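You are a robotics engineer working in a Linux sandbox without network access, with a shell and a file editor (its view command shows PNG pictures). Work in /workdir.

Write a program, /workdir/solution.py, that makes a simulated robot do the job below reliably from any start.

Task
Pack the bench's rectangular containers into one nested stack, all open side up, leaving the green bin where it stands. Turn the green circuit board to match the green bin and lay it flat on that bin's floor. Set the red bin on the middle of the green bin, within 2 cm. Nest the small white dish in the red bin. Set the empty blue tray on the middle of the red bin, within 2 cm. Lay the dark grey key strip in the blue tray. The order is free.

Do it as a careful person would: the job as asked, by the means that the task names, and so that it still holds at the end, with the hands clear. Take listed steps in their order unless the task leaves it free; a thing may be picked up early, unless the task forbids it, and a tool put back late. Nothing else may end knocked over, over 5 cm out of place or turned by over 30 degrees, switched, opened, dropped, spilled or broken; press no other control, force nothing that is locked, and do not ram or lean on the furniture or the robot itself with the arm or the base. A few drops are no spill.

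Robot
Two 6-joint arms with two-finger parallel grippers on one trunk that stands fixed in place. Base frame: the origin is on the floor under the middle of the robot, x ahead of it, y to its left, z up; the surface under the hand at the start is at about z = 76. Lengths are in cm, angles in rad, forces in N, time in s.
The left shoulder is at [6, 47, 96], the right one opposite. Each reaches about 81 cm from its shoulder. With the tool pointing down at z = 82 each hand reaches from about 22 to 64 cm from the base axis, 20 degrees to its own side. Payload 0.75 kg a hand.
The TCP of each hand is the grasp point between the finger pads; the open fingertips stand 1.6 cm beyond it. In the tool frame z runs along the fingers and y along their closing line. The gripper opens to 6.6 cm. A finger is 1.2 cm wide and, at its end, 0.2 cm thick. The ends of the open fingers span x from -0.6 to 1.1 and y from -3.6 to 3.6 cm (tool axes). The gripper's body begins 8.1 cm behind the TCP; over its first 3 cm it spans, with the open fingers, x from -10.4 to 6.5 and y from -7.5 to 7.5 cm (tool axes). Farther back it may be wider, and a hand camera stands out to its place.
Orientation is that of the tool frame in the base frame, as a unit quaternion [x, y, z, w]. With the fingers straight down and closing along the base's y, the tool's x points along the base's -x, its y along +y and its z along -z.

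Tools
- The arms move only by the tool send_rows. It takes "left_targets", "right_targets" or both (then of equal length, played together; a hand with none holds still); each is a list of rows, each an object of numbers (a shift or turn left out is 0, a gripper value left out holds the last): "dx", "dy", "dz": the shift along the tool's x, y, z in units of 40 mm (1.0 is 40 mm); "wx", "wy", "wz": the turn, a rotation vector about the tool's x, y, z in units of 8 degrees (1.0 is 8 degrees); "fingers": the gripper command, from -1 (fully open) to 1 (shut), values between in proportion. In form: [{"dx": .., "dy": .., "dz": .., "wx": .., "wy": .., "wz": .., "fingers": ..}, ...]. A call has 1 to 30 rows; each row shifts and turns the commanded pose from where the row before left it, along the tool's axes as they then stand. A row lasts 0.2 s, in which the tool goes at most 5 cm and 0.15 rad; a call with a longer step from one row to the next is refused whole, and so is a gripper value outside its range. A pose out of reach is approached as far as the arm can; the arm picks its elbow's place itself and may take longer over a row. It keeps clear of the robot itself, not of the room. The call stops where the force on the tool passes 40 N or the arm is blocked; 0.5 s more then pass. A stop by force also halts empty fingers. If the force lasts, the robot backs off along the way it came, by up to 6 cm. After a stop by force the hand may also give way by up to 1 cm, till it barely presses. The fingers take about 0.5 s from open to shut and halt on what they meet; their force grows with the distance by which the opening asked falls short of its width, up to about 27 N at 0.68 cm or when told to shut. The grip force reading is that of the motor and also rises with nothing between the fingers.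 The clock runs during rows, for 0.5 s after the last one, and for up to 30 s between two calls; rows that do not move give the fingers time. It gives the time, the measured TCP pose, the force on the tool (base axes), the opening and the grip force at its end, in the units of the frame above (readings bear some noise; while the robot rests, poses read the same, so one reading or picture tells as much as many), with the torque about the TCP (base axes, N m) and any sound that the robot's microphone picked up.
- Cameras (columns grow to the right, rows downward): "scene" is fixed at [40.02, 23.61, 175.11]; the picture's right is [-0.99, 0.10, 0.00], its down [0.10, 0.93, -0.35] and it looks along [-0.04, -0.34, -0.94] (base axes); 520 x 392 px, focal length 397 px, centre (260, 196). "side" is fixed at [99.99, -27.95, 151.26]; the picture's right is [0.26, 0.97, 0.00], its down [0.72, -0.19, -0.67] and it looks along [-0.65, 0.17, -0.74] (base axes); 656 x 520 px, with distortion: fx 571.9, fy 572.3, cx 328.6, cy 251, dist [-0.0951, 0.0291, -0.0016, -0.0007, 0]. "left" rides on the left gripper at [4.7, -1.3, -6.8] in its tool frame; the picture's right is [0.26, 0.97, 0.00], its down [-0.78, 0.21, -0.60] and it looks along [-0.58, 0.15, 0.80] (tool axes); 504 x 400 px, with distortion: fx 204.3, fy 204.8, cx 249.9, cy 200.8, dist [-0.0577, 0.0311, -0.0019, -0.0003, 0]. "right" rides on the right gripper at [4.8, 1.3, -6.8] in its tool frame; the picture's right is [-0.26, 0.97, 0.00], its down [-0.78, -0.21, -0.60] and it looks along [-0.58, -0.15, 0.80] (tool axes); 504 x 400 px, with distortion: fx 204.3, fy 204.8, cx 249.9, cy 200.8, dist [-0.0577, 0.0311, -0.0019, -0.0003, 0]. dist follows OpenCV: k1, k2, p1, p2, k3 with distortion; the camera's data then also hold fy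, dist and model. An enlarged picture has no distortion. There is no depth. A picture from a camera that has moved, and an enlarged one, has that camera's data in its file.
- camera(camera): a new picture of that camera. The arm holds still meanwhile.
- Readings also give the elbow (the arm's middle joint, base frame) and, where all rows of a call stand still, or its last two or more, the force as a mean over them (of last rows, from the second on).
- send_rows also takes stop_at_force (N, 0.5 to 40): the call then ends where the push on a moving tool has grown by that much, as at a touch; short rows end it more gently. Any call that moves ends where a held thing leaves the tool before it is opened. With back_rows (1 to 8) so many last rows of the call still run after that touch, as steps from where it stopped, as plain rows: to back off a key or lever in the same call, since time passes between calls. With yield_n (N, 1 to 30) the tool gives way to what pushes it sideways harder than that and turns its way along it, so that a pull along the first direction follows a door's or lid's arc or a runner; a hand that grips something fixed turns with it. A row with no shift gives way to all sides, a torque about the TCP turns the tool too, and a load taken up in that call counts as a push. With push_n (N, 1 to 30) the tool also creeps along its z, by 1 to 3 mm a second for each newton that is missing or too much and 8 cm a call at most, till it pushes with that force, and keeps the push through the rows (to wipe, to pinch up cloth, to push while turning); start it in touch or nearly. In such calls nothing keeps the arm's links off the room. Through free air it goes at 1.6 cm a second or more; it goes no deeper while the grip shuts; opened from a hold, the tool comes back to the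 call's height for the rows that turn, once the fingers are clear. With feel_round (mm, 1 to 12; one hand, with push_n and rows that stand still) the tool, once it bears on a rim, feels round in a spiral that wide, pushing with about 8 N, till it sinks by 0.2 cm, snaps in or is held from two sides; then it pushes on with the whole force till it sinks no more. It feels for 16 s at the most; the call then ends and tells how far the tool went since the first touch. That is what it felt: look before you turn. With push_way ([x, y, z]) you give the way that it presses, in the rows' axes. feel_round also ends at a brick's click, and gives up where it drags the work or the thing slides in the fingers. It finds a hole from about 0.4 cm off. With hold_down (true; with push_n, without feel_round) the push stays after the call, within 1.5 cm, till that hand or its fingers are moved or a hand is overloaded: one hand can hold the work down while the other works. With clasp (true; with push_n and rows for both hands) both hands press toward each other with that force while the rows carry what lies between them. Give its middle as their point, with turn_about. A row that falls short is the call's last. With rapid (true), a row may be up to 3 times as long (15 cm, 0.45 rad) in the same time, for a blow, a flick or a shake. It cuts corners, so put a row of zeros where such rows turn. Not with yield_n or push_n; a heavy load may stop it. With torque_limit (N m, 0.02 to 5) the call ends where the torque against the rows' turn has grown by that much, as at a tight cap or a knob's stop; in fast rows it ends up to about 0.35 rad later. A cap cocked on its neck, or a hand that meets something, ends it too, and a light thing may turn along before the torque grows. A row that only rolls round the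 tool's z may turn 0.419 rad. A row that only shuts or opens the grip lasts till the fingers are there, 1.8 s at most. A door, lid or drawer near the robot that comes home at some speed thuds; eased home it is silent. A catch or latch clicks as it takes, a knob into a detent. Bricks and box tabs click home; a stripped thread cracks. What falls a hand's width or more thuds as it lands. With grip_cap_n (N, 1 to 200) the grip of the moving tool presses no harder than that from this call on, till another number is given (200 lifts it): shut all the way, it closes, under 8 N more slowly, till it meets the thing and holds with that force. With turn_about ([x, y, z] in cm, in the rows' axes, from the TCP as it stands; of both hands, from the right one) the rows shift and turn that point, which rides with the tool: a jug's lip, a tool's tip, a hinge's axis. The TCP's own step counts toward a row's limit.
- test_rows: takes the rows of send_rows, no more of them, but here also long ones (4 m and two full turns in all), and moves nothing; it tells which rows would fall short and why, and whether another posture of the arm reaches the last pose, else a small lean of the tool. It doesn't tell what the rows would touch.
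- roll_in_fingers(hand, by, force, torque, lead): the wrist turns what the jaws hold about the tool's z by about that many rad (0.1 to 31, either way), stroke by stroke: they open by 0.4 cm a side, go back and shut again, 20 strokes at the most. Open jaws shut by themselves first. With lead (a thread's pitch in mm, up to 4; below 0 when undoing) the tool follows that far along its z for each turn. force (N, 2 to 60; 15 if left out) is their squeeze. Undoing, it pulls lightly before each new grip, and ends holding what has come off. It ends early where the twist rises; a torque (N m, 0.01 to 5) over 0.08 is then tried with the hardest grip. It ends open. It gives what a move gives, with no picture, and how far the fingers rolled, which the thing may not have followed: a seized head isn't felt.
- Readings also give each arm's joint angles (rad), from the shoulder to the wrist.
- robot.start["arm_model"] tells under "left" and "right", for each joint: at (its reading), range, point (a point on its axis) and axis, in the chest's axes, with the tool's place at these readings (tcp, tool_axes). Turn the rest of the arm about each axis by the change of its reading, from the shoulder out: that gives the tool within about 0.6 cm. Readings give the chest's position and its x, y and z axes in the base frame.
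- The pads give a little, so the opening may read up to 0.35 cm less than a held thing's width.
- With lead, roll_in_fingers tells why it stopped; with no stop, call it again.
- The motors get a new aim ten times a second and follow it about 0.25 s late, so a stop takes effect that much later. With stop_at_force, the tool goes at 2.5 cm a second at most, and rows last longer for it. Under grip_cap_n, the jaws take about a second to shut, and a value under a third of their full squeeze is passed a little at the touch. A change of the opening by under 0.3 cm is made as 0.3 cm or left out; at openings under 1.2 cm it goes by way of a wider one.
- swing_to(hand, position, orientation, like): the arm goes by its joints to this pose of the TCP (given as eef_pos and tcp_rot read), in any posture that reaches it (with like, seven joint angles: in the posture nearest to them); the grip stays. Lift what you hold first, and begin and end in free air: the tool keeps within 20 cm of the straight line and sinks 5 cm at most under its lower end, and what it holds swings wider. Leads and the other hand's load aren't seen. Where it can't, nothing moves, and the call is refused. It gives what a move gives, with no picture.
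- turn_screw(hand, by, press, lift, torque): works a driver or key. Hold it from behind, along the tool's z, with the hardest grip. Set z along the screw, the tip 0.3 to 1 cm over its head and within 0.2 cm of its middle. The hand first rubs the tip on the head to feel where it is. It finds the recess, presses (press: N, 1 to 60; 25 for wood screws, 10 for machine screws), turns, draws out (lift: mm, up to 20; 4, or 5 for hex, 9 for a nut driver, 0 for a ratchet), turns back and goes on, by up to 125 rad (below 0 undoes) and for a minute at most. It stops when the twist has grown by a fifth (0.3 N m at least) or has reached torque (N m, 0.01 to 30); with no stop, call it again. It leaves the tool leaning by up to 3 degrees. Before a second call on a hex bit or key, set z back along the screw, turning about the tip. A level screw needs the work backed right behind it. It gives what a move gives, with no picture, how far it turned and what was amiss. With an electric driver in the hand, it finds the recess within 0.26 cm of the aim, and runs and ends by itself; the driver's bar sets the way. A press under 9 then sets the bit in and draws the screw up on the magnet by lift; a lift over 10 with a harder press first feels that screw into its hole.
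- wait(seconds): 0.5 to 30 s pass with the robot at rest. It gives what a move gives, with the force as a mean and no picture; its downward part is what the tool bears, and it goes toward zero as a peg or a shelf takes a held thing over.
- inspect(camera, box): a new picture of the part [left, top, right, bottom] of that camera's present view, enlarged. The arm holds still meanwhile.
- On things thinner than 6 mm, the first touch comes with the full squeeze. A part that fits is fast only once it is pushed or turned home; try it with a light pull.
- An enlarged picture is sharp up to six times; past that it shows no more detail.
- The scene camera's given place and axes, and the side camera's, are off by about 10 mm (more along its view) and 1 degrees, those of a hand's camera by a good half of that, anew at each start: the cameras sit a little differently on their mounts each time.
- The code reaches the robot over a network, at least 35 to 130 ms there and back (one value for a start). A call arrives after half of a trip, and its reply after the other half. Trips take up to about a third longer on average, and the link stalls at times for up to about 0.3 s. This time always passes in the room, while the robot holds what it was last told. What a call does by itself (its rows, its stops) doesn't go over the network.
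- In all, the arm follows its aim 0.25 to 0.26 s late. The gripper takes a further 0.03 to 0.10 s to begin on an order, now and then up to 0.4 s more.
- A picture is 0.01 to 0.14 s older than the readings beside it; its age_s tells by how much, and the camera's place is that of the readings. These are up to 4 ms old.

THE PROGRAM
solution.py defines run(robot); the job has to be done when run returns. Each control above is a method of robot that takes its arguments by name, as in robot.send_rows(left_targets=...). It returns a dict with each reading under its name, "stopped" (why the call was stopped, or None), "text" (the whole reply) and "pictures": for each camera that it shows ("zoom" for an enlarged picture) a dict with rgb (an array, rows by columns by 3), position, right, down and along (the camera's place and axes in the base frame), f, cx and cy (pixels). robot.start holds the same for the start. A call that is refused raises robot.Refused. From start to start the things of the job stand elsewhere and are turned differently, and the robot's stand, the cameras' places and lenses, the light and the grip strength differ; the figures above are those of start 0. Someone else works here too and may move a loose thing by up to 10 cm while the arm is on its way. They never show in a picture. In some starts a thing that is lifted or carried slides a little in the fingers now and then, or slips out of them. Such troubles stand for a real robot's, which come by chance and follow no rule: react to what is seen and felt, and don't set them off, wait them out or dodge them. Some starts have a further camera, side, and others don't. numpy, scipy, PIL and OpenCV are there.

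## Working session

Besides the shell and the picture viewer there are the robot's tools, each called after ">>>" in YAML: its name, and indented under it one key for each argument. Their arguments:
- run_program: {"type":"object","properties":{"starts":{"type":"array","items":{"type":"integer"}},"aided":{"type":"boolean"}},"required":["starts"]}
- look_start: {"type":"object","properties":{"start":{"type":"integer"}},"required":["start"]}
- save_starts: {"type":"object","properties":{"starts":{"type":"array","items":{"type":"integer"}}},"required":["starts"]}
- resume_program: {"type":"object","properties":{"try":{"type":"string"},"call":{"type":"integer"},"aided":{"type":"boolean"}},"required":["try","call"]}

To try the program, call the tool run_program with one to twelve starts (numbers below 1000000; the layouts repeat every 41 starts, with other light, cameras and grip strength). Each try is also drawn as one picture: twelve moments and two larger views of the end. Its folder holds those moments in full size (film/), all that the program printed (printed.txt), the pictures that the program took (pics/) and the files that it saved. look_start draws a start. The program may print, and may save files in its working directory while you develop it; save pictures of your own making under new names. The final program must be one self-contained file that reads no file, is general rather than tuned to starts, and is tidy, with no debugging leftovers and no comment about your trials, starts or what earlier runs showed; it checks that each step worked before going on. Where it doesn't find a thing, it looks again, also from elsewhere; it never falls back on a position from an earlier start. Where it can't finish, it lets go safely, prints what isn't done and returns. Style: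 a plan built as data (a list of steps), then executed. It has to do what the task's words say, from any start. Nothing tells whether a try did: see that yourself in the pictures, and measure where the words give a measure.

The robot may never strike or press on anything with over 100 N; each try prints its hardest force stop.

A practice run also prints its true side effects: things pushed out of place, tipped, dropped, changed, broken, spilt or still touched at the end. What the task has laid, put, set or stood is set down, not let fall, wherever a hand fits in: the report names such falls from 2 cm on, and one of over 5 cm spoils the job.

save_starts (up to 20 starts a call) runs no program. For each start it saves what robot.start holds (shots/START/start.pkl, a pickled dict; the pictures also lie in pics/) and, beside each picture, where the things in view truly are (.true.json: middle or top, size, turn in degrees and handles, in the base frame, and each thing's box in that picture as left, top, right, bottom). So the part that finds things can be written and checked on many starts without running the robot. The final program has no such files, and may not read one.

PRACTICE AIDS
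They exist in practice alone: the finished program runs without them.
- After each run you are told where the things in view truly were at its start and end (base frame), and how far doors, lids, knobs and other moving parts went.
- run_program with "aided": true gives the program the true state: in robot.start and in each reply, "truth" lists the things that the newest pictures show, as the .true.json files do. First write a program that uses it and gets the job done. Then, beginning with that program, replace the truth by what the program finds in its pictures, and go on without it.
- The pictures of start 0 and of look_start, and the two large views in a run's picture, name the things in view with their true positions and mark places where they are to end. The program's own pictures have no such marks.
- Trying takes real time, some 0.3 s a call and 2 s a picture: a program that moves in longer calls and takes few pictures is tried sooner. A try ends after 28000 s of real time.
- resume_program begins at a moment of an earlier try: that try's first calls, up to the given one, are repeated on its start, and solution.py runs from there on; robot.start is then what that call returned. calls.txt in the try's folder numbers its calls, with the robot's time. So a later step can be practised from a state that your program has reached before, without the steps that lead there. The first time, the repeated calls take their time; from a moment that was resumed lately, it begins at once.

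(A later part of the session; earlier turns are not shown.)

```bash
cd /workdir; ls; ls dev dev/parts runs; cat dev/build.sh; cat solution.py; wc -l dev/parts/*
```

```text
__pycache__
dev
mont.py
pics
runs
shots
solution.py
start0
summ.py
viz
dev:
__pycache__
build.sh
colors.py
dbg.py
kin0.py
parts
prog.py
rect.py
replay.py
show.py
sol_dev.py
spy.py
t_conn.py
t_ekf.py
t_err.py
t_f1.py
t_f2.py
t_fing.py
t_fing2.py
t_fric.py
t_fric2.py
t_model.py
t_p2.py
t_plan.py
t_r1.py
t_scene.py
t_steps.py
vis0.py

dev/parts:
10_geometry.py
20_shapes.py
30_vision.py
40_world.py
50_arm.py
60_planner.py
70_job.py

runs:
004_start0
005_start0
006_start1
006_start11
006_start2
006_start3
006_start4
006_start5
007_start0
008_start0
009_start0
009_start1
#!/bin/bash
cat /workdir/dev/parts/*.py > /workdir/dev/prog.py
import sys; sys.path.insert(0,'/workdir/dev')
from spy import *
install()
def run(robot):
    robot=Spy(robot)
    try: prog.run(robot)
    finally: save(robot)
  120 dev/parts/10_geometry.py
  175 dev/parts/20_shapes.py
  168 dev/parts/30_vision.py
  167 dev/parts/40_world.py
   95 dev/parts/50_arm.py
  251 dev/parts/60_planner.py
  249 dev/parts/70_job.py
 1225 total
```

```bash
cd /workdir/dev/parts; cat 10_geometry.py 20_shapes.py 30_vision.py
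```

```text
import itertools

import cv2
import numpy as np
from scipy.spatial.transform import Rotation

# ---------------------------------------------------------------- geometry (cm, rad)

UP = np.array([0.0, 0.0, 1.0])
DEG = np.pi / 180


def turn(axis, angle):
    """Rotation matrices about a coordinate axis, for one angle or an array of them."""
    c, s = np.cos(angle), np.sin(angle)
    i, j = (axis + 1) % 3, (axis + 2) % 3
    R = np.zeros(np.shape(angle) + (3, 3))
    R[..., axis, axis] = 1
    R[..., i, i], R[..., i, j], R[..., j, i], R[..., j, j] = c, -s, s, c
    return R


def frame(R=np.eye(3), p=(0, 0, 0)):
    M = np.eye(4)
    M[:3, :3], M[:3, 3] = R, p
    return M


def flat(p, yaw=0.0):
    return frame(turn(2, yaw), p)


def inverse(M):
    return frame(M[:3, :3].T, -M[:3, :3].T @ M[:3, 3])


def apply(M, points):
    return points @ M[:3, :3].T + M[:3, 3]


def nudge(M, d):
    """M shifted by d[:3] and turned about its own origin by the rotation vector d[3:]."""
    return frame(Rotation.from_rotvec(d[3:]).as_matrix() @ M[:3, :3], M[:3, 3] + d[:3])


def offset(A, B):
    """The nudge that takes B to A."""
    return np.r_[A[:3, 3] - B[:3, 3], Rotation.from_matrix(A[:3, :3] @ B[:3, :3].T).as_rotvec()]


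def shifted(M, d):
    return frame(M[:3, :3], M[:3, 3] + d)


def yaw_of(M):
    return np.arctan2(M[1, 0], M[0, 0])


def tilt_of(M):
    return np.arccos(np.clip(M[2, 2], -1, 1))


def wrap(angle, period=2 * np.pi):
    return (angle + period / 2) % period - period / 2


def unit(v):
    return v / np.maximum(np.linalg.norm(v, axis=-1, keepdims=True), 1e-9)


def ramp(x, zero, one):
    return np.clip((x - zero) / (one - zero), 0, 1)


def grid(*axes):
    return np.stack(np.meshgrid(*axes, indexing="ij"), -1).reshape(-1, len(axes)).astype(float)


# ---------------------------------------------------------------- the arms' build

SHOULDER = {"left": np.array([6.0, 47.0, 96.0]), "right": np.array([6.0, -47.0, 96.0])}
UPPER_ARM, FOREARM, HAND, ELBOW_OFFSET = 30.594, 30.0, 19.98, 0.1974
FULL_OPENING = 6.6
TIP = 1.6


def skeleton(side, q):
    """Elbow, wrist and tool pose at the joint angles q."""
    waist = turn(2, q[0])
    elbow = SHOULDER[side] + waist @ turn(1, q[1] + ELBOW_OFFSET)[:, 2] * UPPER_ARM
    forearm = waist @ turn(1, q[1] + q[2])
    wrist = elbow + forearm[:, 2] * FOREARM
    R = forearm @ turn(2, q[3]) @ turn(1, q[4]) @ turn(2, q[5])
    return elbow, wrist, frame(R, wrist + R[:, 2] * HAND)


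def forward(side, q):
    return skeleton(side, q)[2]


def joints_for(side, M):
    """Joint angles for one tool pose or an array of them; out of reach the elbow comes out straight."""
    R = M[..., :3, :3]
    w = M[..., :3, 3] - HAND * R[..., 2] - SHOULDER[side]
    waist, out = np.arctan2(w[..., 1], w[..., 0]), np.hypot(w[..., 0], w[..., 1])
    cosine = (out ** 2 + w[..., 2] ** 2 - UPPER_ARM ** 2 - FOREARM ** 2) / (2 * UPPER_ARM * FOREARM)
    bend = np.arccos(np.clip(cosine, -1, 1))
    lift = np.arctan2(out, w[..., 2]) - np.arctan2(FOREARM * np.sin(bend), UPPER_ARM + FOREARM * np.cos(bend))
    W = np.swapaxes(turn(2, waist) @ turn(1, lift + bend), -1, -2) @ R
    return np.stack([waist, lift - ELBOW_OFFSET, bend + ELBOW_OFFSET, np.arctan2(W[..., 1, 2], W[..., 0, 2]),
                     np.arccos(np.clip(W[..., 2, 2], -1, 1)), np.arctan2(W[..., 2, 1], -W[..., 2, 0])], -1)


def finger_corners(sign, opening, heights):
    """Corners of one finger's cross-sections at these heights above its tip, in the tool frame."""
    h = np.asarray(heights, float)
    back, front = -0.1 - 0.42 * h, 0.85 + 0.22 * h + 0.25 * np.maximum(h - 4.5, 0)
    inner, outer = opening / 2 + 0.06 * h, opening / 2 + np.minimum(0.2 + 0.42 * h, 3.0)
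    return np.concatenate([np.c_[x, sign * y, TIP - h] for x in (back, front) for y in (inner, outer)])


# ---------------------------------------------------------------- what the things look like


def hsv(rgb):
    out = cv2.cvtColor(np.ascontiguousarray(rgb, np.float32) / 255, cv2.COLOR_RGB2HSV)
    return out[..., 0], out[..., 1], out[..., 2]


def coloured(hue, half_width, saturation):
    def match(rgb):
        h, s, v = hsv(rgb)
        return (ramp(np.abs(wrap(h - hue, 360)), 1.5 * half_width, half_width)
                * ramp(s, 0.6 * saturation, saturation) * ramp(v, 0.08, 0.16))
    return match


def pale(rgb):
    _, s, v = hsv(rgb)
    return ramp(s, 0.42, 0.28) * ramp(v, 0.25, 0.42)


def slate(rgb):
    _, s, v = hsv(rgb)
    return ramp(v, 0.62, 0.48) * ramp(v, 0.08, 0.14) * ramp(s, 0.62, 0.48) * ramp(rgb[..., 2] - rgb[..., :2].max(-1), -8, 3)


def black(rgb):
    return ramp(rgb.max(-1), 85, 60) * ramp(np.ptp(rgb, axis=-1), 32, 20)


def anything(rgb):
    return np.ones(rgb.shape[:-1], np.float32)


def polygon(corners, z, step=0.4):
    """Points along a counter-clockwise outline, with their outward normals."""
    corners = np.c_[corners, np.full(len(corners), z)]
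    points, normals = [], []
    for a, b in zip(corners, np.roll(corners, -1, 0)):
        n = max(1, round(np.linalg.norm(b - a) / step))
        points += [a + (b - a) * (i + 0.5) / n for i in range(n)]
        normals += [unit(np.cross(b - a, UP))] * n
    return np.array(points), np.array(normals)


def rounded(length, width, radius, z):
    arcs = [np.array([sx * (length / 2 - radius), sy * (width / 2 - radius)]) + radius * np.array([np.cos(a), np.sin(a)])
            for k, (sx, sy) in enumerate([(1, 1), (-1, 1), (-1, -1), (1, -1)])
            for a in (k + np.linspace(0, 1, 4)) * np.pi / 2]
    return polygon(arcs, z)


def level(points, normals, kind, colour):
    """A group of level edges: points, tangents, outward normals, how they show, and the colour within."""
    return points, np.cross(UP, normals), normals, kind, colour


def patch(x0, x1, y0, y1, step=0.3):
    return grid(np.arange(x0, x1 + 1e-6, step), np.arange(y0, y1 + 1e-6, step), [0])


class Shape:
    """A thing in its own frame: x along its length, the origin under its middle.

    outline and patches (points, colour, weight) make the template that is searched for at the height
    face; edges() gives what is then fitted.
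    """
    period = np.pi
    wall = None

    def hides(self, eye, points):
        return np.zeros(len(points), bool)


class Box(Shape):
    wall, floor = 0.2, 0.4

    def __init__(self, size, colour):
        self.size, self.colour, self.face = np.array(size), colour, size[2]
        self.outline = P, N = rounded(size[0], size[1], 0.8, 0)
        self.patches = [(np.r_[P - 0.6 * N, 0.5 * P], colour, 0.6), (P + 0.8 * N, colour, -0.4)]

    def edges(self, eye):
        (P, N), rim = self.outline, self.size[2] * UP
        facing = np.sum(unit(eye - P) * N, 1)
        near, plain = facing > 0, facing > 0.15
        groups = [level(P[~near] + rim, N[~near], "step", self.colour), level(P[near], N[near], "step", self.colour),
                  level(P[plain] + rim - 0.1 * N[plain], N[plain], "ridge", self.colour)]
        heights = np.arange(0.4, self.size[2] - 0.2, 0.4)[:, None]
        for i in np.nonzero(near != np.roll(near, 1))[0]:
            i = i if near[i] else i - 1
            ones = np.ones_like(heights)
            groups.append((P[i] + heights * UP, ones * UP, ones * unit(np.cross(UP, eye - P[i])) *
                           np.sign(np.cross(UP, eye - P[i]) @ P[i]), "step", self.colour))
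        return groups

    def hides(self, eye, points):
        """Which points lie behind a wall or the floor, as seen from eye."""
        half, ray = self.size * [0.5, 0.5, 1], points - eye
        ray = np.where(np.abs(ray) < 1e-9, 1e-9, ray)
        a, b = (half * [-1, -1, 0] - eye) / ray, (half - eye) / ray
        enter, leave = np.minimum(a, b), np.maximum(a, b).min(1)
        first = np.where(enter.argmax(1) == 2, leave, enter.max(1))
        return (enter.max(1) < leave) & (first > 0) & (first < 1 - 0.4 / np.linalg.norm(ray, axis=1))


class Dish(Box):
    """Pale on a pale mat: it shows by its bright rim against its shaded inside."""

    def __init__(self, size):
        super().__init__(size, pale)
        P, N = self.outline
        self.outline = P - 0.15 * N, N
        self.patches = [(np.r_[P - 0.6 * N, 0.5 * P], pale, 1.0)]

    def edges(self, eye):
        P, N = self.outline
        return [level(P - 0.05 * N + self.size[2] * UP, -N, "bright", pale)]


class Strip(Shape):
    size, face = np.array([13.1, 1.6, 0.9]), 0.85

    def __init__(self):
        self.outline = P, N = polygon(np.array([(1, 1), (-1, 1), (-1, -1), (1, -1)]) * self.size[:2] / 2, 0, 0.3)
        self.patches = [(patch(-6.3, 6.3, -0.45, 0.45), slate, 0.7), (P + 0.6 * N, slate, -0.7)]

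    def edges(self, eye):
        P, N = self.outline
        plain = np.abs(np.abs(P[:, 0]) - 2.3) > 0.4
        z = np.where(np.sum((eye - P) * N, 1) > 0, 0.6, 0.9)
        return [level((P + z[:, None] * UP)[plain], N[plain], "dark", slate)]


class Board(Shape):
    size, face, period = np.array([14.8, 5.9, 1.1]), 0.52, 2 * np.pi
    CORNERS = [(7.4, 2.95), (-7.4, 2.95), (-7.4, 0.85), (-4.88, 0.85), (-4.88, -2.3), (-4.2, -2.95), (4.75, -2.95),
               (5.4, -2.3), (5.4, 0.85), (7.4, 0.85)]
    LABEL = [(2.32, 0.5), (-2.71, 0.5), (-2.71, -0.68), (2.32, -0.68)]
    HOLES = [(-6.8, 1.98), (7.0, 1.98), (-2.25, 2.63), (2.4, 2.63), (-2.25, 1.18), (2.4, 1.18), (-3.49, -1.46),
             (0.22, -1.46), (3.81, -1.46)]

    def __init__(self):
        self.border, self.label = polygon(self.CORNERS, self.face, 0.5), polygon(self.LABEL, self.face, 0.25)
        self.outline = tuple(np.r_[a, b] for a, b in zip(self.border, self.label))
        self.patches = [(patch(-2.5, 2.1, -0.4, 0.2), pale, 0.6), (self.label[0] + 0.7 * self.label[1], pale, -0.6),
                        (patch(4.5, 5.4, -1.7, -0.5), CONNECTOR, 0.6), (patch(-4, 3.5, -2.4, 2.4), CONNECTOR, -0.6),
                        (self.border[0] - 0.6 * self.border[1], LACQUER, 0.4)]

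    def edges(self, eye):
        holes = np.c_[self.HOLES, np.full(len(self.HOLES), self.face)]
        return [level(*self.label, "bright", pale), level(*self.border, "ridge", anything),
                level(np.repeat(holes, 4, 0), np.tile([[1.0, 0, 0], [0, 1, 0]], (2 * len(holes), 1)), "spot", anything)]


class Fingers(Shape):
    """The outline of the wide open fingers' ends, in the tool frame."""

    def edges(self, eye):
        groups, ones = [], np.ones((14, 1))
        for s in (-1, 1):
            inner, outer = s * (FULL_OPENING / 2 - 0.045), s * (FULL_OPENING / 2 + 0.2)
            for start, way, length, out in [((-0.1, inner, TIP), (1, 0, 0), 0.8, (0, -s, 0.3)),
                                            ((-0.107, inner, TIP), (-0.341, s * 0.09, -1), 3.0, (0, -s, 0)),
                                            ((0.853, outer, TIP), (0.214, s * 0.403, -1), 3.0, (1, s, 0))]:
                groups.append((start + np.linspace(0.15, length, 14)[:, None] * way, ones * way, ones * out, "step", black))
        return groups


CONNECTOR, LACQUER, MAT = coloured(15, 28, 0.4), coloured(150, 25, 0.25), coloured(138, 25, 0.22)
SHAPES = {"green bin": Box((18, 11, 6), coloured(135, 22, 0.3)), "red bin": Box((18, 11, 6), coloured(0, 18, 0.4)),
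          "blue tray": Box((16, 10.5, 2.2), coloured(217, 14, 0.33)), "white dish": Dish((8.5, 6, 1.8)),
          "key strip": Strip(), "circuit board": Board()}


# ---------------------------------------------------------------- finding things in a picture


class View:
    """A picture with its camera; pose is where the camera is believed to be, covered what the robot hides."""

    def __init__(self, camera, picture):
        self.camera = camera
        axes = Rotation.from_matrix(np.c_[picture["right"], picture["down"], picture["along"]]).as_matrix()
        self.read = self.pose = frame(axes, picture["position"])
        self.rgb = cv2.GaussianBlur(picture["rgb"].astype(np.float32), (0, 0), 0.6)
        self.f = np.array([picture["f"], picture.get("fy", picture["f"])])
        self.centre = np.array([picture["cx"], picture["cy"]]) - 0.5
        self.dist = picture.get("dist", np.zeros(5))
        self.size = np.array(self.rgb.shape[1::-1])
        self.covered = np.zeros(self.rgb.shape[:2], np.float32)

    def depth(self, points):
        return np.maximum((points - self.pose[:3, 3]) @ self.pose[:3, 2], 1e-3)

    def pixels(self, points):
        xy = np.clip((points - self.pose[:3, 3]) @ self.pose[:3, :2] / self.depth(points)[..., None], -2.5, 2.5)
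        x, y = xy[..., 0], xy[..., 1]
        (k1, k2, p1, p2), r2 = self.dist[:4], x * x + y * y
        g = 1 + k1 * r2 + k2 * r2 * r2
        return np.stack([x * g + 2 * p1 * x * y + p2 * (r2 + 2 * x * x),
                         y * g + p1 * (r2 + 2 * y * y) + 2 * p2 * x * y], -1) * self.f + self.centre

    def colours(self, uv):
        return cv2.remap(self.rgb, uv.astype(np.float32), None, cv2.INTER_LINEAR, borderMode=cv2.BORDER_REPLICATE)

    def shows(self, uv):
        """Whether a two-dimensional array of pixels lies in the picture and clear of the robot."""
        return cv2.remap(self.covered, uv.astype(np.float32), None, cv2.INTER_LINEAR, borderValue=1) < 0.1

    def cover(self, points, margin):
        """Marks the hull of these points, widened by margin pixels, as hidden."""
        points = points[self.depth(points) > 0.5]
        if len(points) > 2:
            hull = cv2.convexHull(self.pixels(points).round().astype(np.int32))
            cv2.fillConvexPoly(self.covered, hull, 1)
            cv2.polylines(self.covered, [hull], True, 1, 2 * margin + 1)


def search(view, shape, guess, span, swing, count):
    """The count best (score, pose) within span (x, y) and swing of guess, in the plane of guess."""
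    fine, cell = 0.1, 0.3
    radius = int(np.hypot(*shape.size[:2]) / 2 / cell) + 5
    cells = np.ceil(np.array(span) / cell).astype(int)
    xs, ys = [np.arange(-3 * (n + radius) - 1, 3 * (n + radius) + 2) * fine for n in cells]
    uv = view.pixels(apply(guess, grid(xs, ys, [shape.face]))).reshape(len(xs), len(ys), 2)
    rgb = view.colours(uv)
    shown = cv2.erode(view.shows(uv).astype(np.float32), np.ones((5, 5)))

    gx, gy = (cv2.Sobel(rgb, cv2.CV_32F, *order, scale=1 / 8) for order in ((0, 1), (1, 0)))
    xx, yy, xy = (gx * gx).sum(2), (gy * gy).sum(2), (gx * gy).sum(2)
    energy = xx + yy + 3.0 ** 2
    colours = list(dict.fromkeys(colour for _, colour, _ in shape.patches))
    maps = np.dstack([(xx - yy) / energy, 2 * xy / energy] + [colour(rgb) for colour in colours]) * shown[..., None]
    maps = np.ascontiguousarray(cv2.GaussianBlur(maps.astype(np.float32), (0, 0), 1.8)[1::3, 1::3])

    step = 0.45 / np.hypot(*shape.size[:2]) * 2
    yaws = np.arange(-np.ceil(min(swing, shape.period / 2) / step), np.ceil(min(swing, shape.period / 2) / step) + 1) * step
    scores = []
    for yaw in yaws:
        R = turn(2, yaw)
        template = np.zeros((2 * radius + 1, 2 * radius + 1, maps.shape[2]), np.float32)
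        P, N = (a @ R.T for a in shape.outline)
        layers = [(P, 0, N[:, 0] ** 2 - N[:, 1] ** 2), (P, 1, 2 * N[:, 0] * N[:, 1])]
        layers += [(points @ R.T, 2 + colours.index(colour), weight) for points, colour, weight in shape.patches]
        for points, channel, weight in layers:
            i, j = (np.round(points[:, :2] / cell).astype(int) + radius).T
            np.add.at(template[..., channel], (i, j), weight / len(points))
        scores.append(cv2.matchTemplate(maps, template, cv2.TM_CCORR))
    scores, found = np.array(scores), []
    for _ in range(count):
        k, i, j = np.unravel_index(scores.argmax(), scores.shape)
        found.append((scores[k, i, j], guess @ flat([(i - cells[0]) * cell, (j - cells[1]) * cell, 0], yaws[k])))
        scores[np.abs(wrap(yaws - yaws[k], shape.period)) < 0.3, max(i - 5, 0):i + 6, max(j - 5, 0):j + 6] = -1
    return found


def edge_response(kind, colour, profiles):
    """Along colour profiles that run outward across an edge: how strong the edge is, and how well it fits."""
    def at(values, k):
        return values[:, 8 + k:values.shape[1] - 8 + k]

    match, grey = colour(profiles), profiles.sum(2) / 1.7
    if kind == "step":
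        within, beyond = np.minimum(at(match, -4), at(match, -7)), np.minimum(at(match, 4), at(match, 7))
        return np.linalg.norm(at(profiles, 1) - at(profiles, -1), axis=2), within * (1 - 0.8 * beyond)
    grey = -grey if kind in ("dark", "spot") else grey
    if kind in ("bright", "dark"):
        return np.maximum(at(grey, -1) - at(grey, 1), 0), at(match, -3)
    stands_out = at(grey, 0) > np.maximum(at(grey, -5), at(grey, 5))
    return (stands_out * np.maximum(at(grey, 0) - (at(grey, -4) + at(grey, 4)) / 2, 0),
            np.minimum(at(match, -5), at(match, 5)))


def measure_edges(view, shape, pose, reach, blockers):
    """For the shape's visible edge points: the point, where it shows, the direction across it, pixels per step,
    a weight, and whether it is on an end. Also the share of the points that is in view.
    reach is in steps of about half a pixel."""
    rows, total = [], 0
    for P, T, N, kind, colour in shape.edges(apply(inverse(pose), view.pose[:3, 3])):
        total += len(P)
        if not len(P):
            continue
        X = apply(pose, P)
        uv = view.pixels(X)
        along = unit(view.pixels(apply(pose, P + 0.05 * T)) - uv)
        across = along[:, ::-1] * [1, -1]
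        across *= np.where(np.sum(across * (view.pixels(apply(pose, P + 0.05 * N)) - uv), 1) < 0, -1, 1)[:, None]
        keep = view.shows(uv[None])[0]
        for other, M in blockers:
            keep &= ~other.hides(apply(inverse(M), view.pose[:3, 3]), apply(inverse(M), X))
        if not keep.any():
            continue
        P, N, X, uv, along, across = (a[keep] for a in (P, N, X, uv, along, across))
        step = np.clip(0.045 * view.f[0] / view.depth(X), 0.5, 2.0)[:, None]
        steps = np.arange(-reach - 8, reach + 9)
        line = uv[:, None] + steps[None, :, None] * (step * across)[:, None]
        profiles = sum(view.colours(line + k * (step * along)[:, None]) for k in (-1.5, 0, 1.5)) / 3
        strength, fits = edge_response(kind, colour, profiles)
        peak = np.zeros_like(strength)
        peak[:, 1:-1] = (strength[:, 1:-1] >= strength[:, :-2]) & (strength[:, 1:-1] > strength[:, 2:])
        weight = peak * fits * strength / (strength + 10) * view.shows(line[:, 8:-8])
        j = np.clip((weight * np.exp(-0.5 * (steps[8:-8] / reach) ** 2)).argmax(1), 1, 2 * reach - 1)
        i = np.arange(len(j))
        a, b, c = strength[i, j - 1], strength[i, j], strength[i, j + 1]
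        at = steps[8 + j] + 0.5 * np.clip((a - c) / np.minimum(a - 2 * b + c, -1e-6), -1, 1)
        rows.append(np.c_[P, uv + at[:, None] * step * across, across, step, weight[i, j], np.abs(N[:, 0]) > 0.7])
    rows = np.vstack(rows) if rows else np.zeros((0, 10))
    return rows, len(rows) / total


class Match:
    """The pose that fits a shape's edges best, starting from start and held to prior by its covariance.

    support is high only where both the ends and the sides are found; surprise tells how far prior was off.
    """

    def __init__(self, view, shape, start, prior, covariance, blockers=(), reaches=(14, 9, 6, 4)):
        pose, stiffness = start, np.linalg.inv(covariance)
        self.support, self.information = 0.0, np.zeros((6, 6))
        for reach in reaches:
            rows, self.visible = measure_edges(view, shape, pose, reach, blockers)
            if len(rows) < 8:
                self.support = 0.0
                break
            P, seen, across, step, weight = rows[:, :3], rows[:, 3:5], rows[:, 5:7], rows[:, 7], rows[:, 8]
            for cut in np.maximum(reach * np.array([1.0, 0.8, 0.6, 0.45]), 2.5):
                X = apply(pose, P)
                uv = view.pixels(X)
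                miss = np.sum((seen - uv) * across, 1) / step
                G = np.stack([np.sum((view.pixels(X + 0.01 * e) - uv) * across, 1) / step / 0.01 for e in np.eye(3)], 1)
                J = np.c_[G, np.cross(X - pose[:3, 3], G)]
                w = weight * np.clip(1 - (miss / cut) ** 2, 0, 1) ** 2
                self.information = 0.15 * J.T @ (w[:, None] * J)
                pull = 0.15 * J.T @ (w * miss) - stiffness @ offset(pose, prior)
                pose = nudge(pose, np.linalg.solve(self.information + stiffness, pull))
            ends = rows[:, 9] > 0
            self.support = np.sqrt(np.prod([(w[k].sum() + 4 * w.mean()) / (k.sum() + 4) for k in (ends, ~ends)]))
            self.rows, self.weights = rows, w
        self.pose = pose
        self.surprise = offset(pose, prior) @ stiffness @ offset(pose, prior)
```

```bash
cd /workdir/dev/parts; cat 40_world.py 50_arm.py
```

```text
# ---------------------------------------------------------------- what is believed about the robot and the things

BENCH = 76.0
FINGERS = Fingers()


def spread(shift, height, tilt, yaw):
    return np.diag([shift, shift, height, tilt * DEG, tilt * DEG, yaw * DEG]) ** 2


def tool_reading(reply, side):
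    return frame(Rotation.from_quat(reply[side + "_tcp_rot"]).as_matrix(), reply[side + "_eef_pos"])


def joint_reading(reply, side):
    signs = [-1, 1, 1, -1, 1, -1] if side == "left" else 1
    return np.array(reply[side + "_joint angles"])[[0, 1, 3, 4, 5, 6]] * signs


class World:
    """A Kalman filter over the scene camera's error, each arm's errors (six joint offsets, a shift of its base,
    its camera's mount) and the pose of each thing, which is kept in the tool frame while a hand holds it."""

    def __init__(self, start):
        arm = np.r_[np.array([0.9, 0.7, 0.9, 4, 2.5, 3]) * DEG, 0.6, 0.6, 0.6, 0.5, 0.5, 0.6, np.full(3, 0.4 * DEG)]
        sigmas = {"scene": np.r_[1.2, 1.2, 1.8, np.full(3, DEG)], "left": arm, "right": arm}
        sigmas.update({name: np.ones(6) for name in SHAPES})
        ends = np.cumsum([len(s) for s in sigmas.values()])
        self.slot = {key: np.arange(end - len(s), end) for (key, s), end in zip(sigmas.items(), ends)}
        self.x, self.P = np.zeros(ends[-1]), np.diag(np.concatenate(list(sigmas.values())) ** 2)
        self.mount = {side: inverse(tool_reading(start, side)) @ View(side, start["pictures"][side]).read for side in SHOULDER}
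        self.q = {side: joint_reading(start, side) for side in SHOULDER}
        self.opening = {side: start[side + "_width"] for side in SHOULDER}
        self.anchor, self.holder = {}, {}

    def tool(self, side, x=None, q=None):
        """Where the tool truly is, at the present joint readings or at q."""
        error = (self.x if x is None else x)[self.slot[side]]
        return shifted(forward(side, (self.q[side] if q is None else q) + error[:6]), error[6:9])

    def joints_to_reach(self, side, poses):
        """The joint readings at which the tool truly stands at these poses."""
        error, poses = self.x[self.slot[side]], poses.copy()
        poses[..., :3, 3] -= error[6:9]
        return joints_for(side, poses) - error[:6]

    def camera(self, view, x=None):
        error = (self.x if x is None else x)[self.slot[view.camera]]
        if view.camera == "scene":
            return nudge(view.read, error)
        return self.tool(view.camera, x) @ nudge(self.mount[view.camera], error[9:])

    def pose(self, name, x=None):
        if name in SHOULDER:
            return self.tool(name, x)
        M = nudge(self.anchor[name], (self.x if x is None else x)[self.slot[name]])
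        return self.tool(self.holder[name], x) @ M if self.holder[name] else M

    def put(self, name, pose, covariance, holder=None):
        """Forgets what was known of a thing and starts again from this pose."""
        k = self.slot[name]
        self.x[k], self.P[k], self.P[:, k] = 0, 0, 0
        self.P[np.ix_(k, k)] = covariance
        self.anchor[name], self.holder[name] = inverse(self.tool(holder)) @ pose if holder else pose, holder

    def loosen(self, name, covariance):
        k = self.slot[name]
        self.P[np.ix_(k, k)] += covariance

    def forget(self, name):
        self.anchor.pop(name, None)

    def within(self, name, container):
        """A thing's pose in a container's frame."""
        return inverse(self.pose(container)) @ self.pose(name)

    def load_of(self, container):
        """The things that lie in a container or on it."""
        shape, load = SHAPES[container], []
        for name in self.anchor:
            at = self.within(name, container)[:3, 3]
            if shape.wall and name != container and np.all(np.abs(at[:2]) < shape.size[:2] / 2) and at[2] > -0.3 \
                    and (at[2] > 1.5 or SHAPES[name].size[0] < shape.size[0]) and not self.holder[name]:
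                load.append(name)
        return load

    def moved_arm(self, side, q):
        """Takes a new joint reading; the arm's errors drift a little with its posture."""
        k = self.slot[side][:9]
        drift = np.r_[np.array([0.04, 0.04, 0.06, 0.15, 0.15, 0.15]) * DEG, 0.04, 0.04, 0.04]
        self.P[k, k] += drift ** 2 * min(np.abs(q - self.q[side]).max() / 0.5, 1)
        self.q[side] = q

    def open_view(self, camera, picture):
        view = View(camera, picture)
        if camera in SHOULDER:
            self.moved_arm(camera, joints_for(camera, view.read @ inverse(self.mount[camera])))
        self.cover_robot(view)
        return view

    def cover_robot(self, view):
        view.pose = self.camera(view)
        view.covered[:] = 0
        cube = grid(*[[-1, 1]] * 3)
        for side, shoulder in SHOULDER.items():
            tool, (elbow, wrist, _) = self.tool(side), skeleton(side, self.q[side])
            for sign, heights in itertools.product((-1, 1), ([0, 4.5], [4.5, 6.5, 7.5, 8.5, 9.5])):
                view.cover(apply(tool, finger_corners(sign, self.opening[side], heights)), 4)
            if side != view.camera:
                view.cover(apply(tool, grid([-10.4, 6.5], [-3, 3], [-6, -14])), 2)
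                view.cover(apply(tool, grid([-4, 3], [-8, 8], [-6.5, -15])), 2)
                for a, b in ((shoulder, elbow), (elbow, wrist), (wrist, wrist + 8 * tool[:3, 2])):
                    view.cover(np.r_[a + 3 * cube, b + 3 * cube], 2)

    def relative(self, view, name):
        """Where the thing should show (in the base frame, the camera taken as fixed), how that changes with the
        state, and its covariance."""
        view.pose, prior = self.camera(view), self.pose(name)
        H = np.zeros((6, len(self.x)))
        for i in np.concatenate([self.slot[key] for key in {view.camera, name, self.holder.get(name) or name}]):
            x = self.x.copy()
            x[i] += 1e-4
            H[:, i] = offset(view.pose @ inverse(self.camera(view, x)) @ self.pose(name, x), prior) / 1e-4
        return prior, H, H @ self.P @ H.T + spread(0.02, 0.02, 0.1, 0.1)

    def blockers(self, name):
        return [(SHAPES[other], self.pose(other)) for other in self.anchor if other != name and SHAPES[other].wall]

    def absorb(self, view, name, match):
        """Updates the state by a match, made in a view whose pose is still the one it was matched with."""
        prior, H, S = self.relative(view, name)
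        gain = self.P @ H.T @ np.linalg.inv(S)
        after = np.linalg.inv(np.linalg.inv(S) + match.information)
        A, floor = match.information, np.linalg.inv(spread(0.03, 0.04, 0.25, 0.15))
        kept = np.linalg.inv(np.linalg.inv(S) + A - A @ np.linalg.solve(A + floor, A))
        wanted = kept @ (np.eye(6) - A @ np.linalg.inv(A + floor)) @ np.linalg.solve(after, offset(match.pose, prior))
        in_camera = inverse(view.pose) @ nudge(prior, wanted)
        for _ in range(2):
            self.x += gain @ offset(view.pose @ in_camera, view.pose @ inverse(self.camera(view)) @ self.pose(name))
        self.P -= gain @ (S - kept) @ gain.T
        view.pose = self.camera(view)

    def see_fingers(self, view):
        """Finds how a hand's camera sits on its mount, from the open fingers in its picture."""
        prior, _, S = self.relative(view, view.camera)
        starts = [shifted(prior, view.pose[:3, :3] @ d) for d in grid([-0.8, 0, 0.8], [-0.8, 0, 0.8], [0])]
        covered, view.covered = view.covered, np.zeros_like(view.covered)
        best = max((Match(view, FINGERS, start, prior, S, reaches=(24, 14, 8, 4)) for start in starts),
                   key=lambda m: m.support)
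        view.covered = covered
        if best.support < 0.55 or best.surprise > 30:
            return False
        self.absorb(view, view.camera, best)
        self.cover_robot(view)
        return True

    def match(self, view, name):
        """The best match of a thing that is consistent with what is believed."""
        shape, (prior, _, S) = SHAPES[name], self.relative(view, name)
        span, swing = 3 * np.sqrt(max(S[0, 0], S[1, 1])), 3 * np.sqrt(S[5, 5])
        starts = [prior]
        if span > 0.6:
            starts += [pose for _, pose in search(view, shape, prior, (span + 0.5, span + 0.5), swing, 2)]
        matches = [Match(view, shape, start, prior, S, self.blockers(name)) for start in starts]
        return max(matches, key=lambda m: m.support - 0.004 * m.surprise)


# ---------------------------------------------------------------- moving an arm


class Trouble(Exception):
    """Something did not go as planned; the step is looked at afresh."""


def eased(count):
    """count fractions up to 1 that start and end gently."""
    t = np.arange(1, count + 1) / count
    return t - 0.6 * np.sin(2 * np.pi * t) / (2 * np.pi)


def between(A, B, pace):
    """Poses on the straight way from A to B, about pace cm (or pace / 30 rad) apart."""
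    d = offset(B, A)
    count = int(np.ceil(max(np.linalg.norm(d[:3]), 30 * np.linalg.norm(d[3:]), 0.1) / pace))
    return np.array([nudge(A, d * t) for t in eased(count)])


class Arm:
    """Brings the true tool to poses, allowing for the arm's estimated errors and for its joints' friction."""

    def __init__(self, robot, world, side):
        self.robot, self.world, self.side = robot, world, side
        self.aim = tool_reading(robot.start, side)
        self.wanted = world.q[side].copy()
        self.bias, self.way = np.zeros(6), np.zeros(6)

    def lag(self, q):
        """How far the joints' aims have to lie beyond q, given the way in which each last turned."""
        lever = np.linalg.norm((skeleton(self.side, q)[1] - SHOULDER[self.side])[:2])
        friction = np.array([2.2, 0.4 * lever, 4.5, 2, 3, 2])
        return self.bias + (np.array([0, 12.5 - 0.5 * lever, 0, 0, 0, 0]) + self.way * friction) / 1000

    def rows_to(self, q):
        self.way, self.wanted = np.clip(self.way + (q - self.wanted) / 0.0015, -1, 1), q
        start, rows = self.aim, []
        d = offset(forward(self.side, q + self.lag(q)), start)
        count = int(np.ceil(max(np.linalg.norm(d[:3]) / 4.8, np.linalg.norm(d[3:]) / 0.145, 1e-6)))
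        for i in range(count):
            R = self.aim[:3, :3].T
            values = np.r_[R @ d[:3] / 4, R @ d[3:] / (8 * DEG)] / count
            rows.append(dict(zip(("dx", "dy", "dz", "wx", "wy", "wz"), values.tolist())))
            self.aim = nudge(start, d * (i + 1) / count)
        return rows

    def send(self, rows, **options):
        for first in range(0, len(rows), 30):
            reply = self.robot.send_rows(**{self.side + "_targets": rows[first:first + 30]}, **options)
            self.world.moved_arm(self.side, joint_reading(reply, self.side))
            self.world.opening[self.side] = reply[self.side + "_width"]
            if reply["stopped"]:
                self.wanted, self.way = self.world.q[self.side].copy(), np.zeros(6)
                self.aim = forward(self.side, self.wanted + self.lag(self.wanted))
                raise Trouble(f"the {self.side} arm was stopped: {reply['stopped']}")

    def run(self, path, opening=None, free=True, **options):
        """Follows a path of joint readings; in free air, what is left over is learnt for the next move."""
        rows = [row for q in path for row in self.rows_to(q)] + [{}]
        if opening is not None:
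            rows[0]["fingers"] = 1 - 2 * opening / FULL_OPENING
        self.send(rows, **options)
        if free:
            self.learn()

    def learn(self):
        miss = np.clip(self.wanted - self.world.q[self.side], -0.04, 0.04)
        self.bias += miss
        self.wanted = self.wanted - miss

    def line(self, goal, pace=1.5, **options):
        here = self.world.tool(self.side, q=self.wanted)
        self.run(self.world.joints_to_reach(self.side, between(here, goal, pace)), **options)

    def miss(self, goal):
        return goal[:3, 3] - self.world.tool(self.side)[:3, 3]

    def settle(self, goal, across=0.17):
        """Corrects until the tool stands within across of goal, sideways."""
        for _ in range(3):
            if np.linalg.norm(self.miss(goal)[:2]) < across:
                break
            self.line(shifted(goal, min(-self.miss(goal)[2] - 0.1, 0.5) * UP))

    def relax(self):
        """Stops pressing: aims at where the arm stands."""
        self.wanted, self.way = self.world.q[self.side].copy(), np.zeros(6)
        self.send(self.rows_to(self.wanted) + [{}])

    def fingers(self, opening):
        self.send([{"fingers": 1 - 2 * opening / FULL_OPENING}, {}, {}])
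        return self.world.opening[self.side]
```

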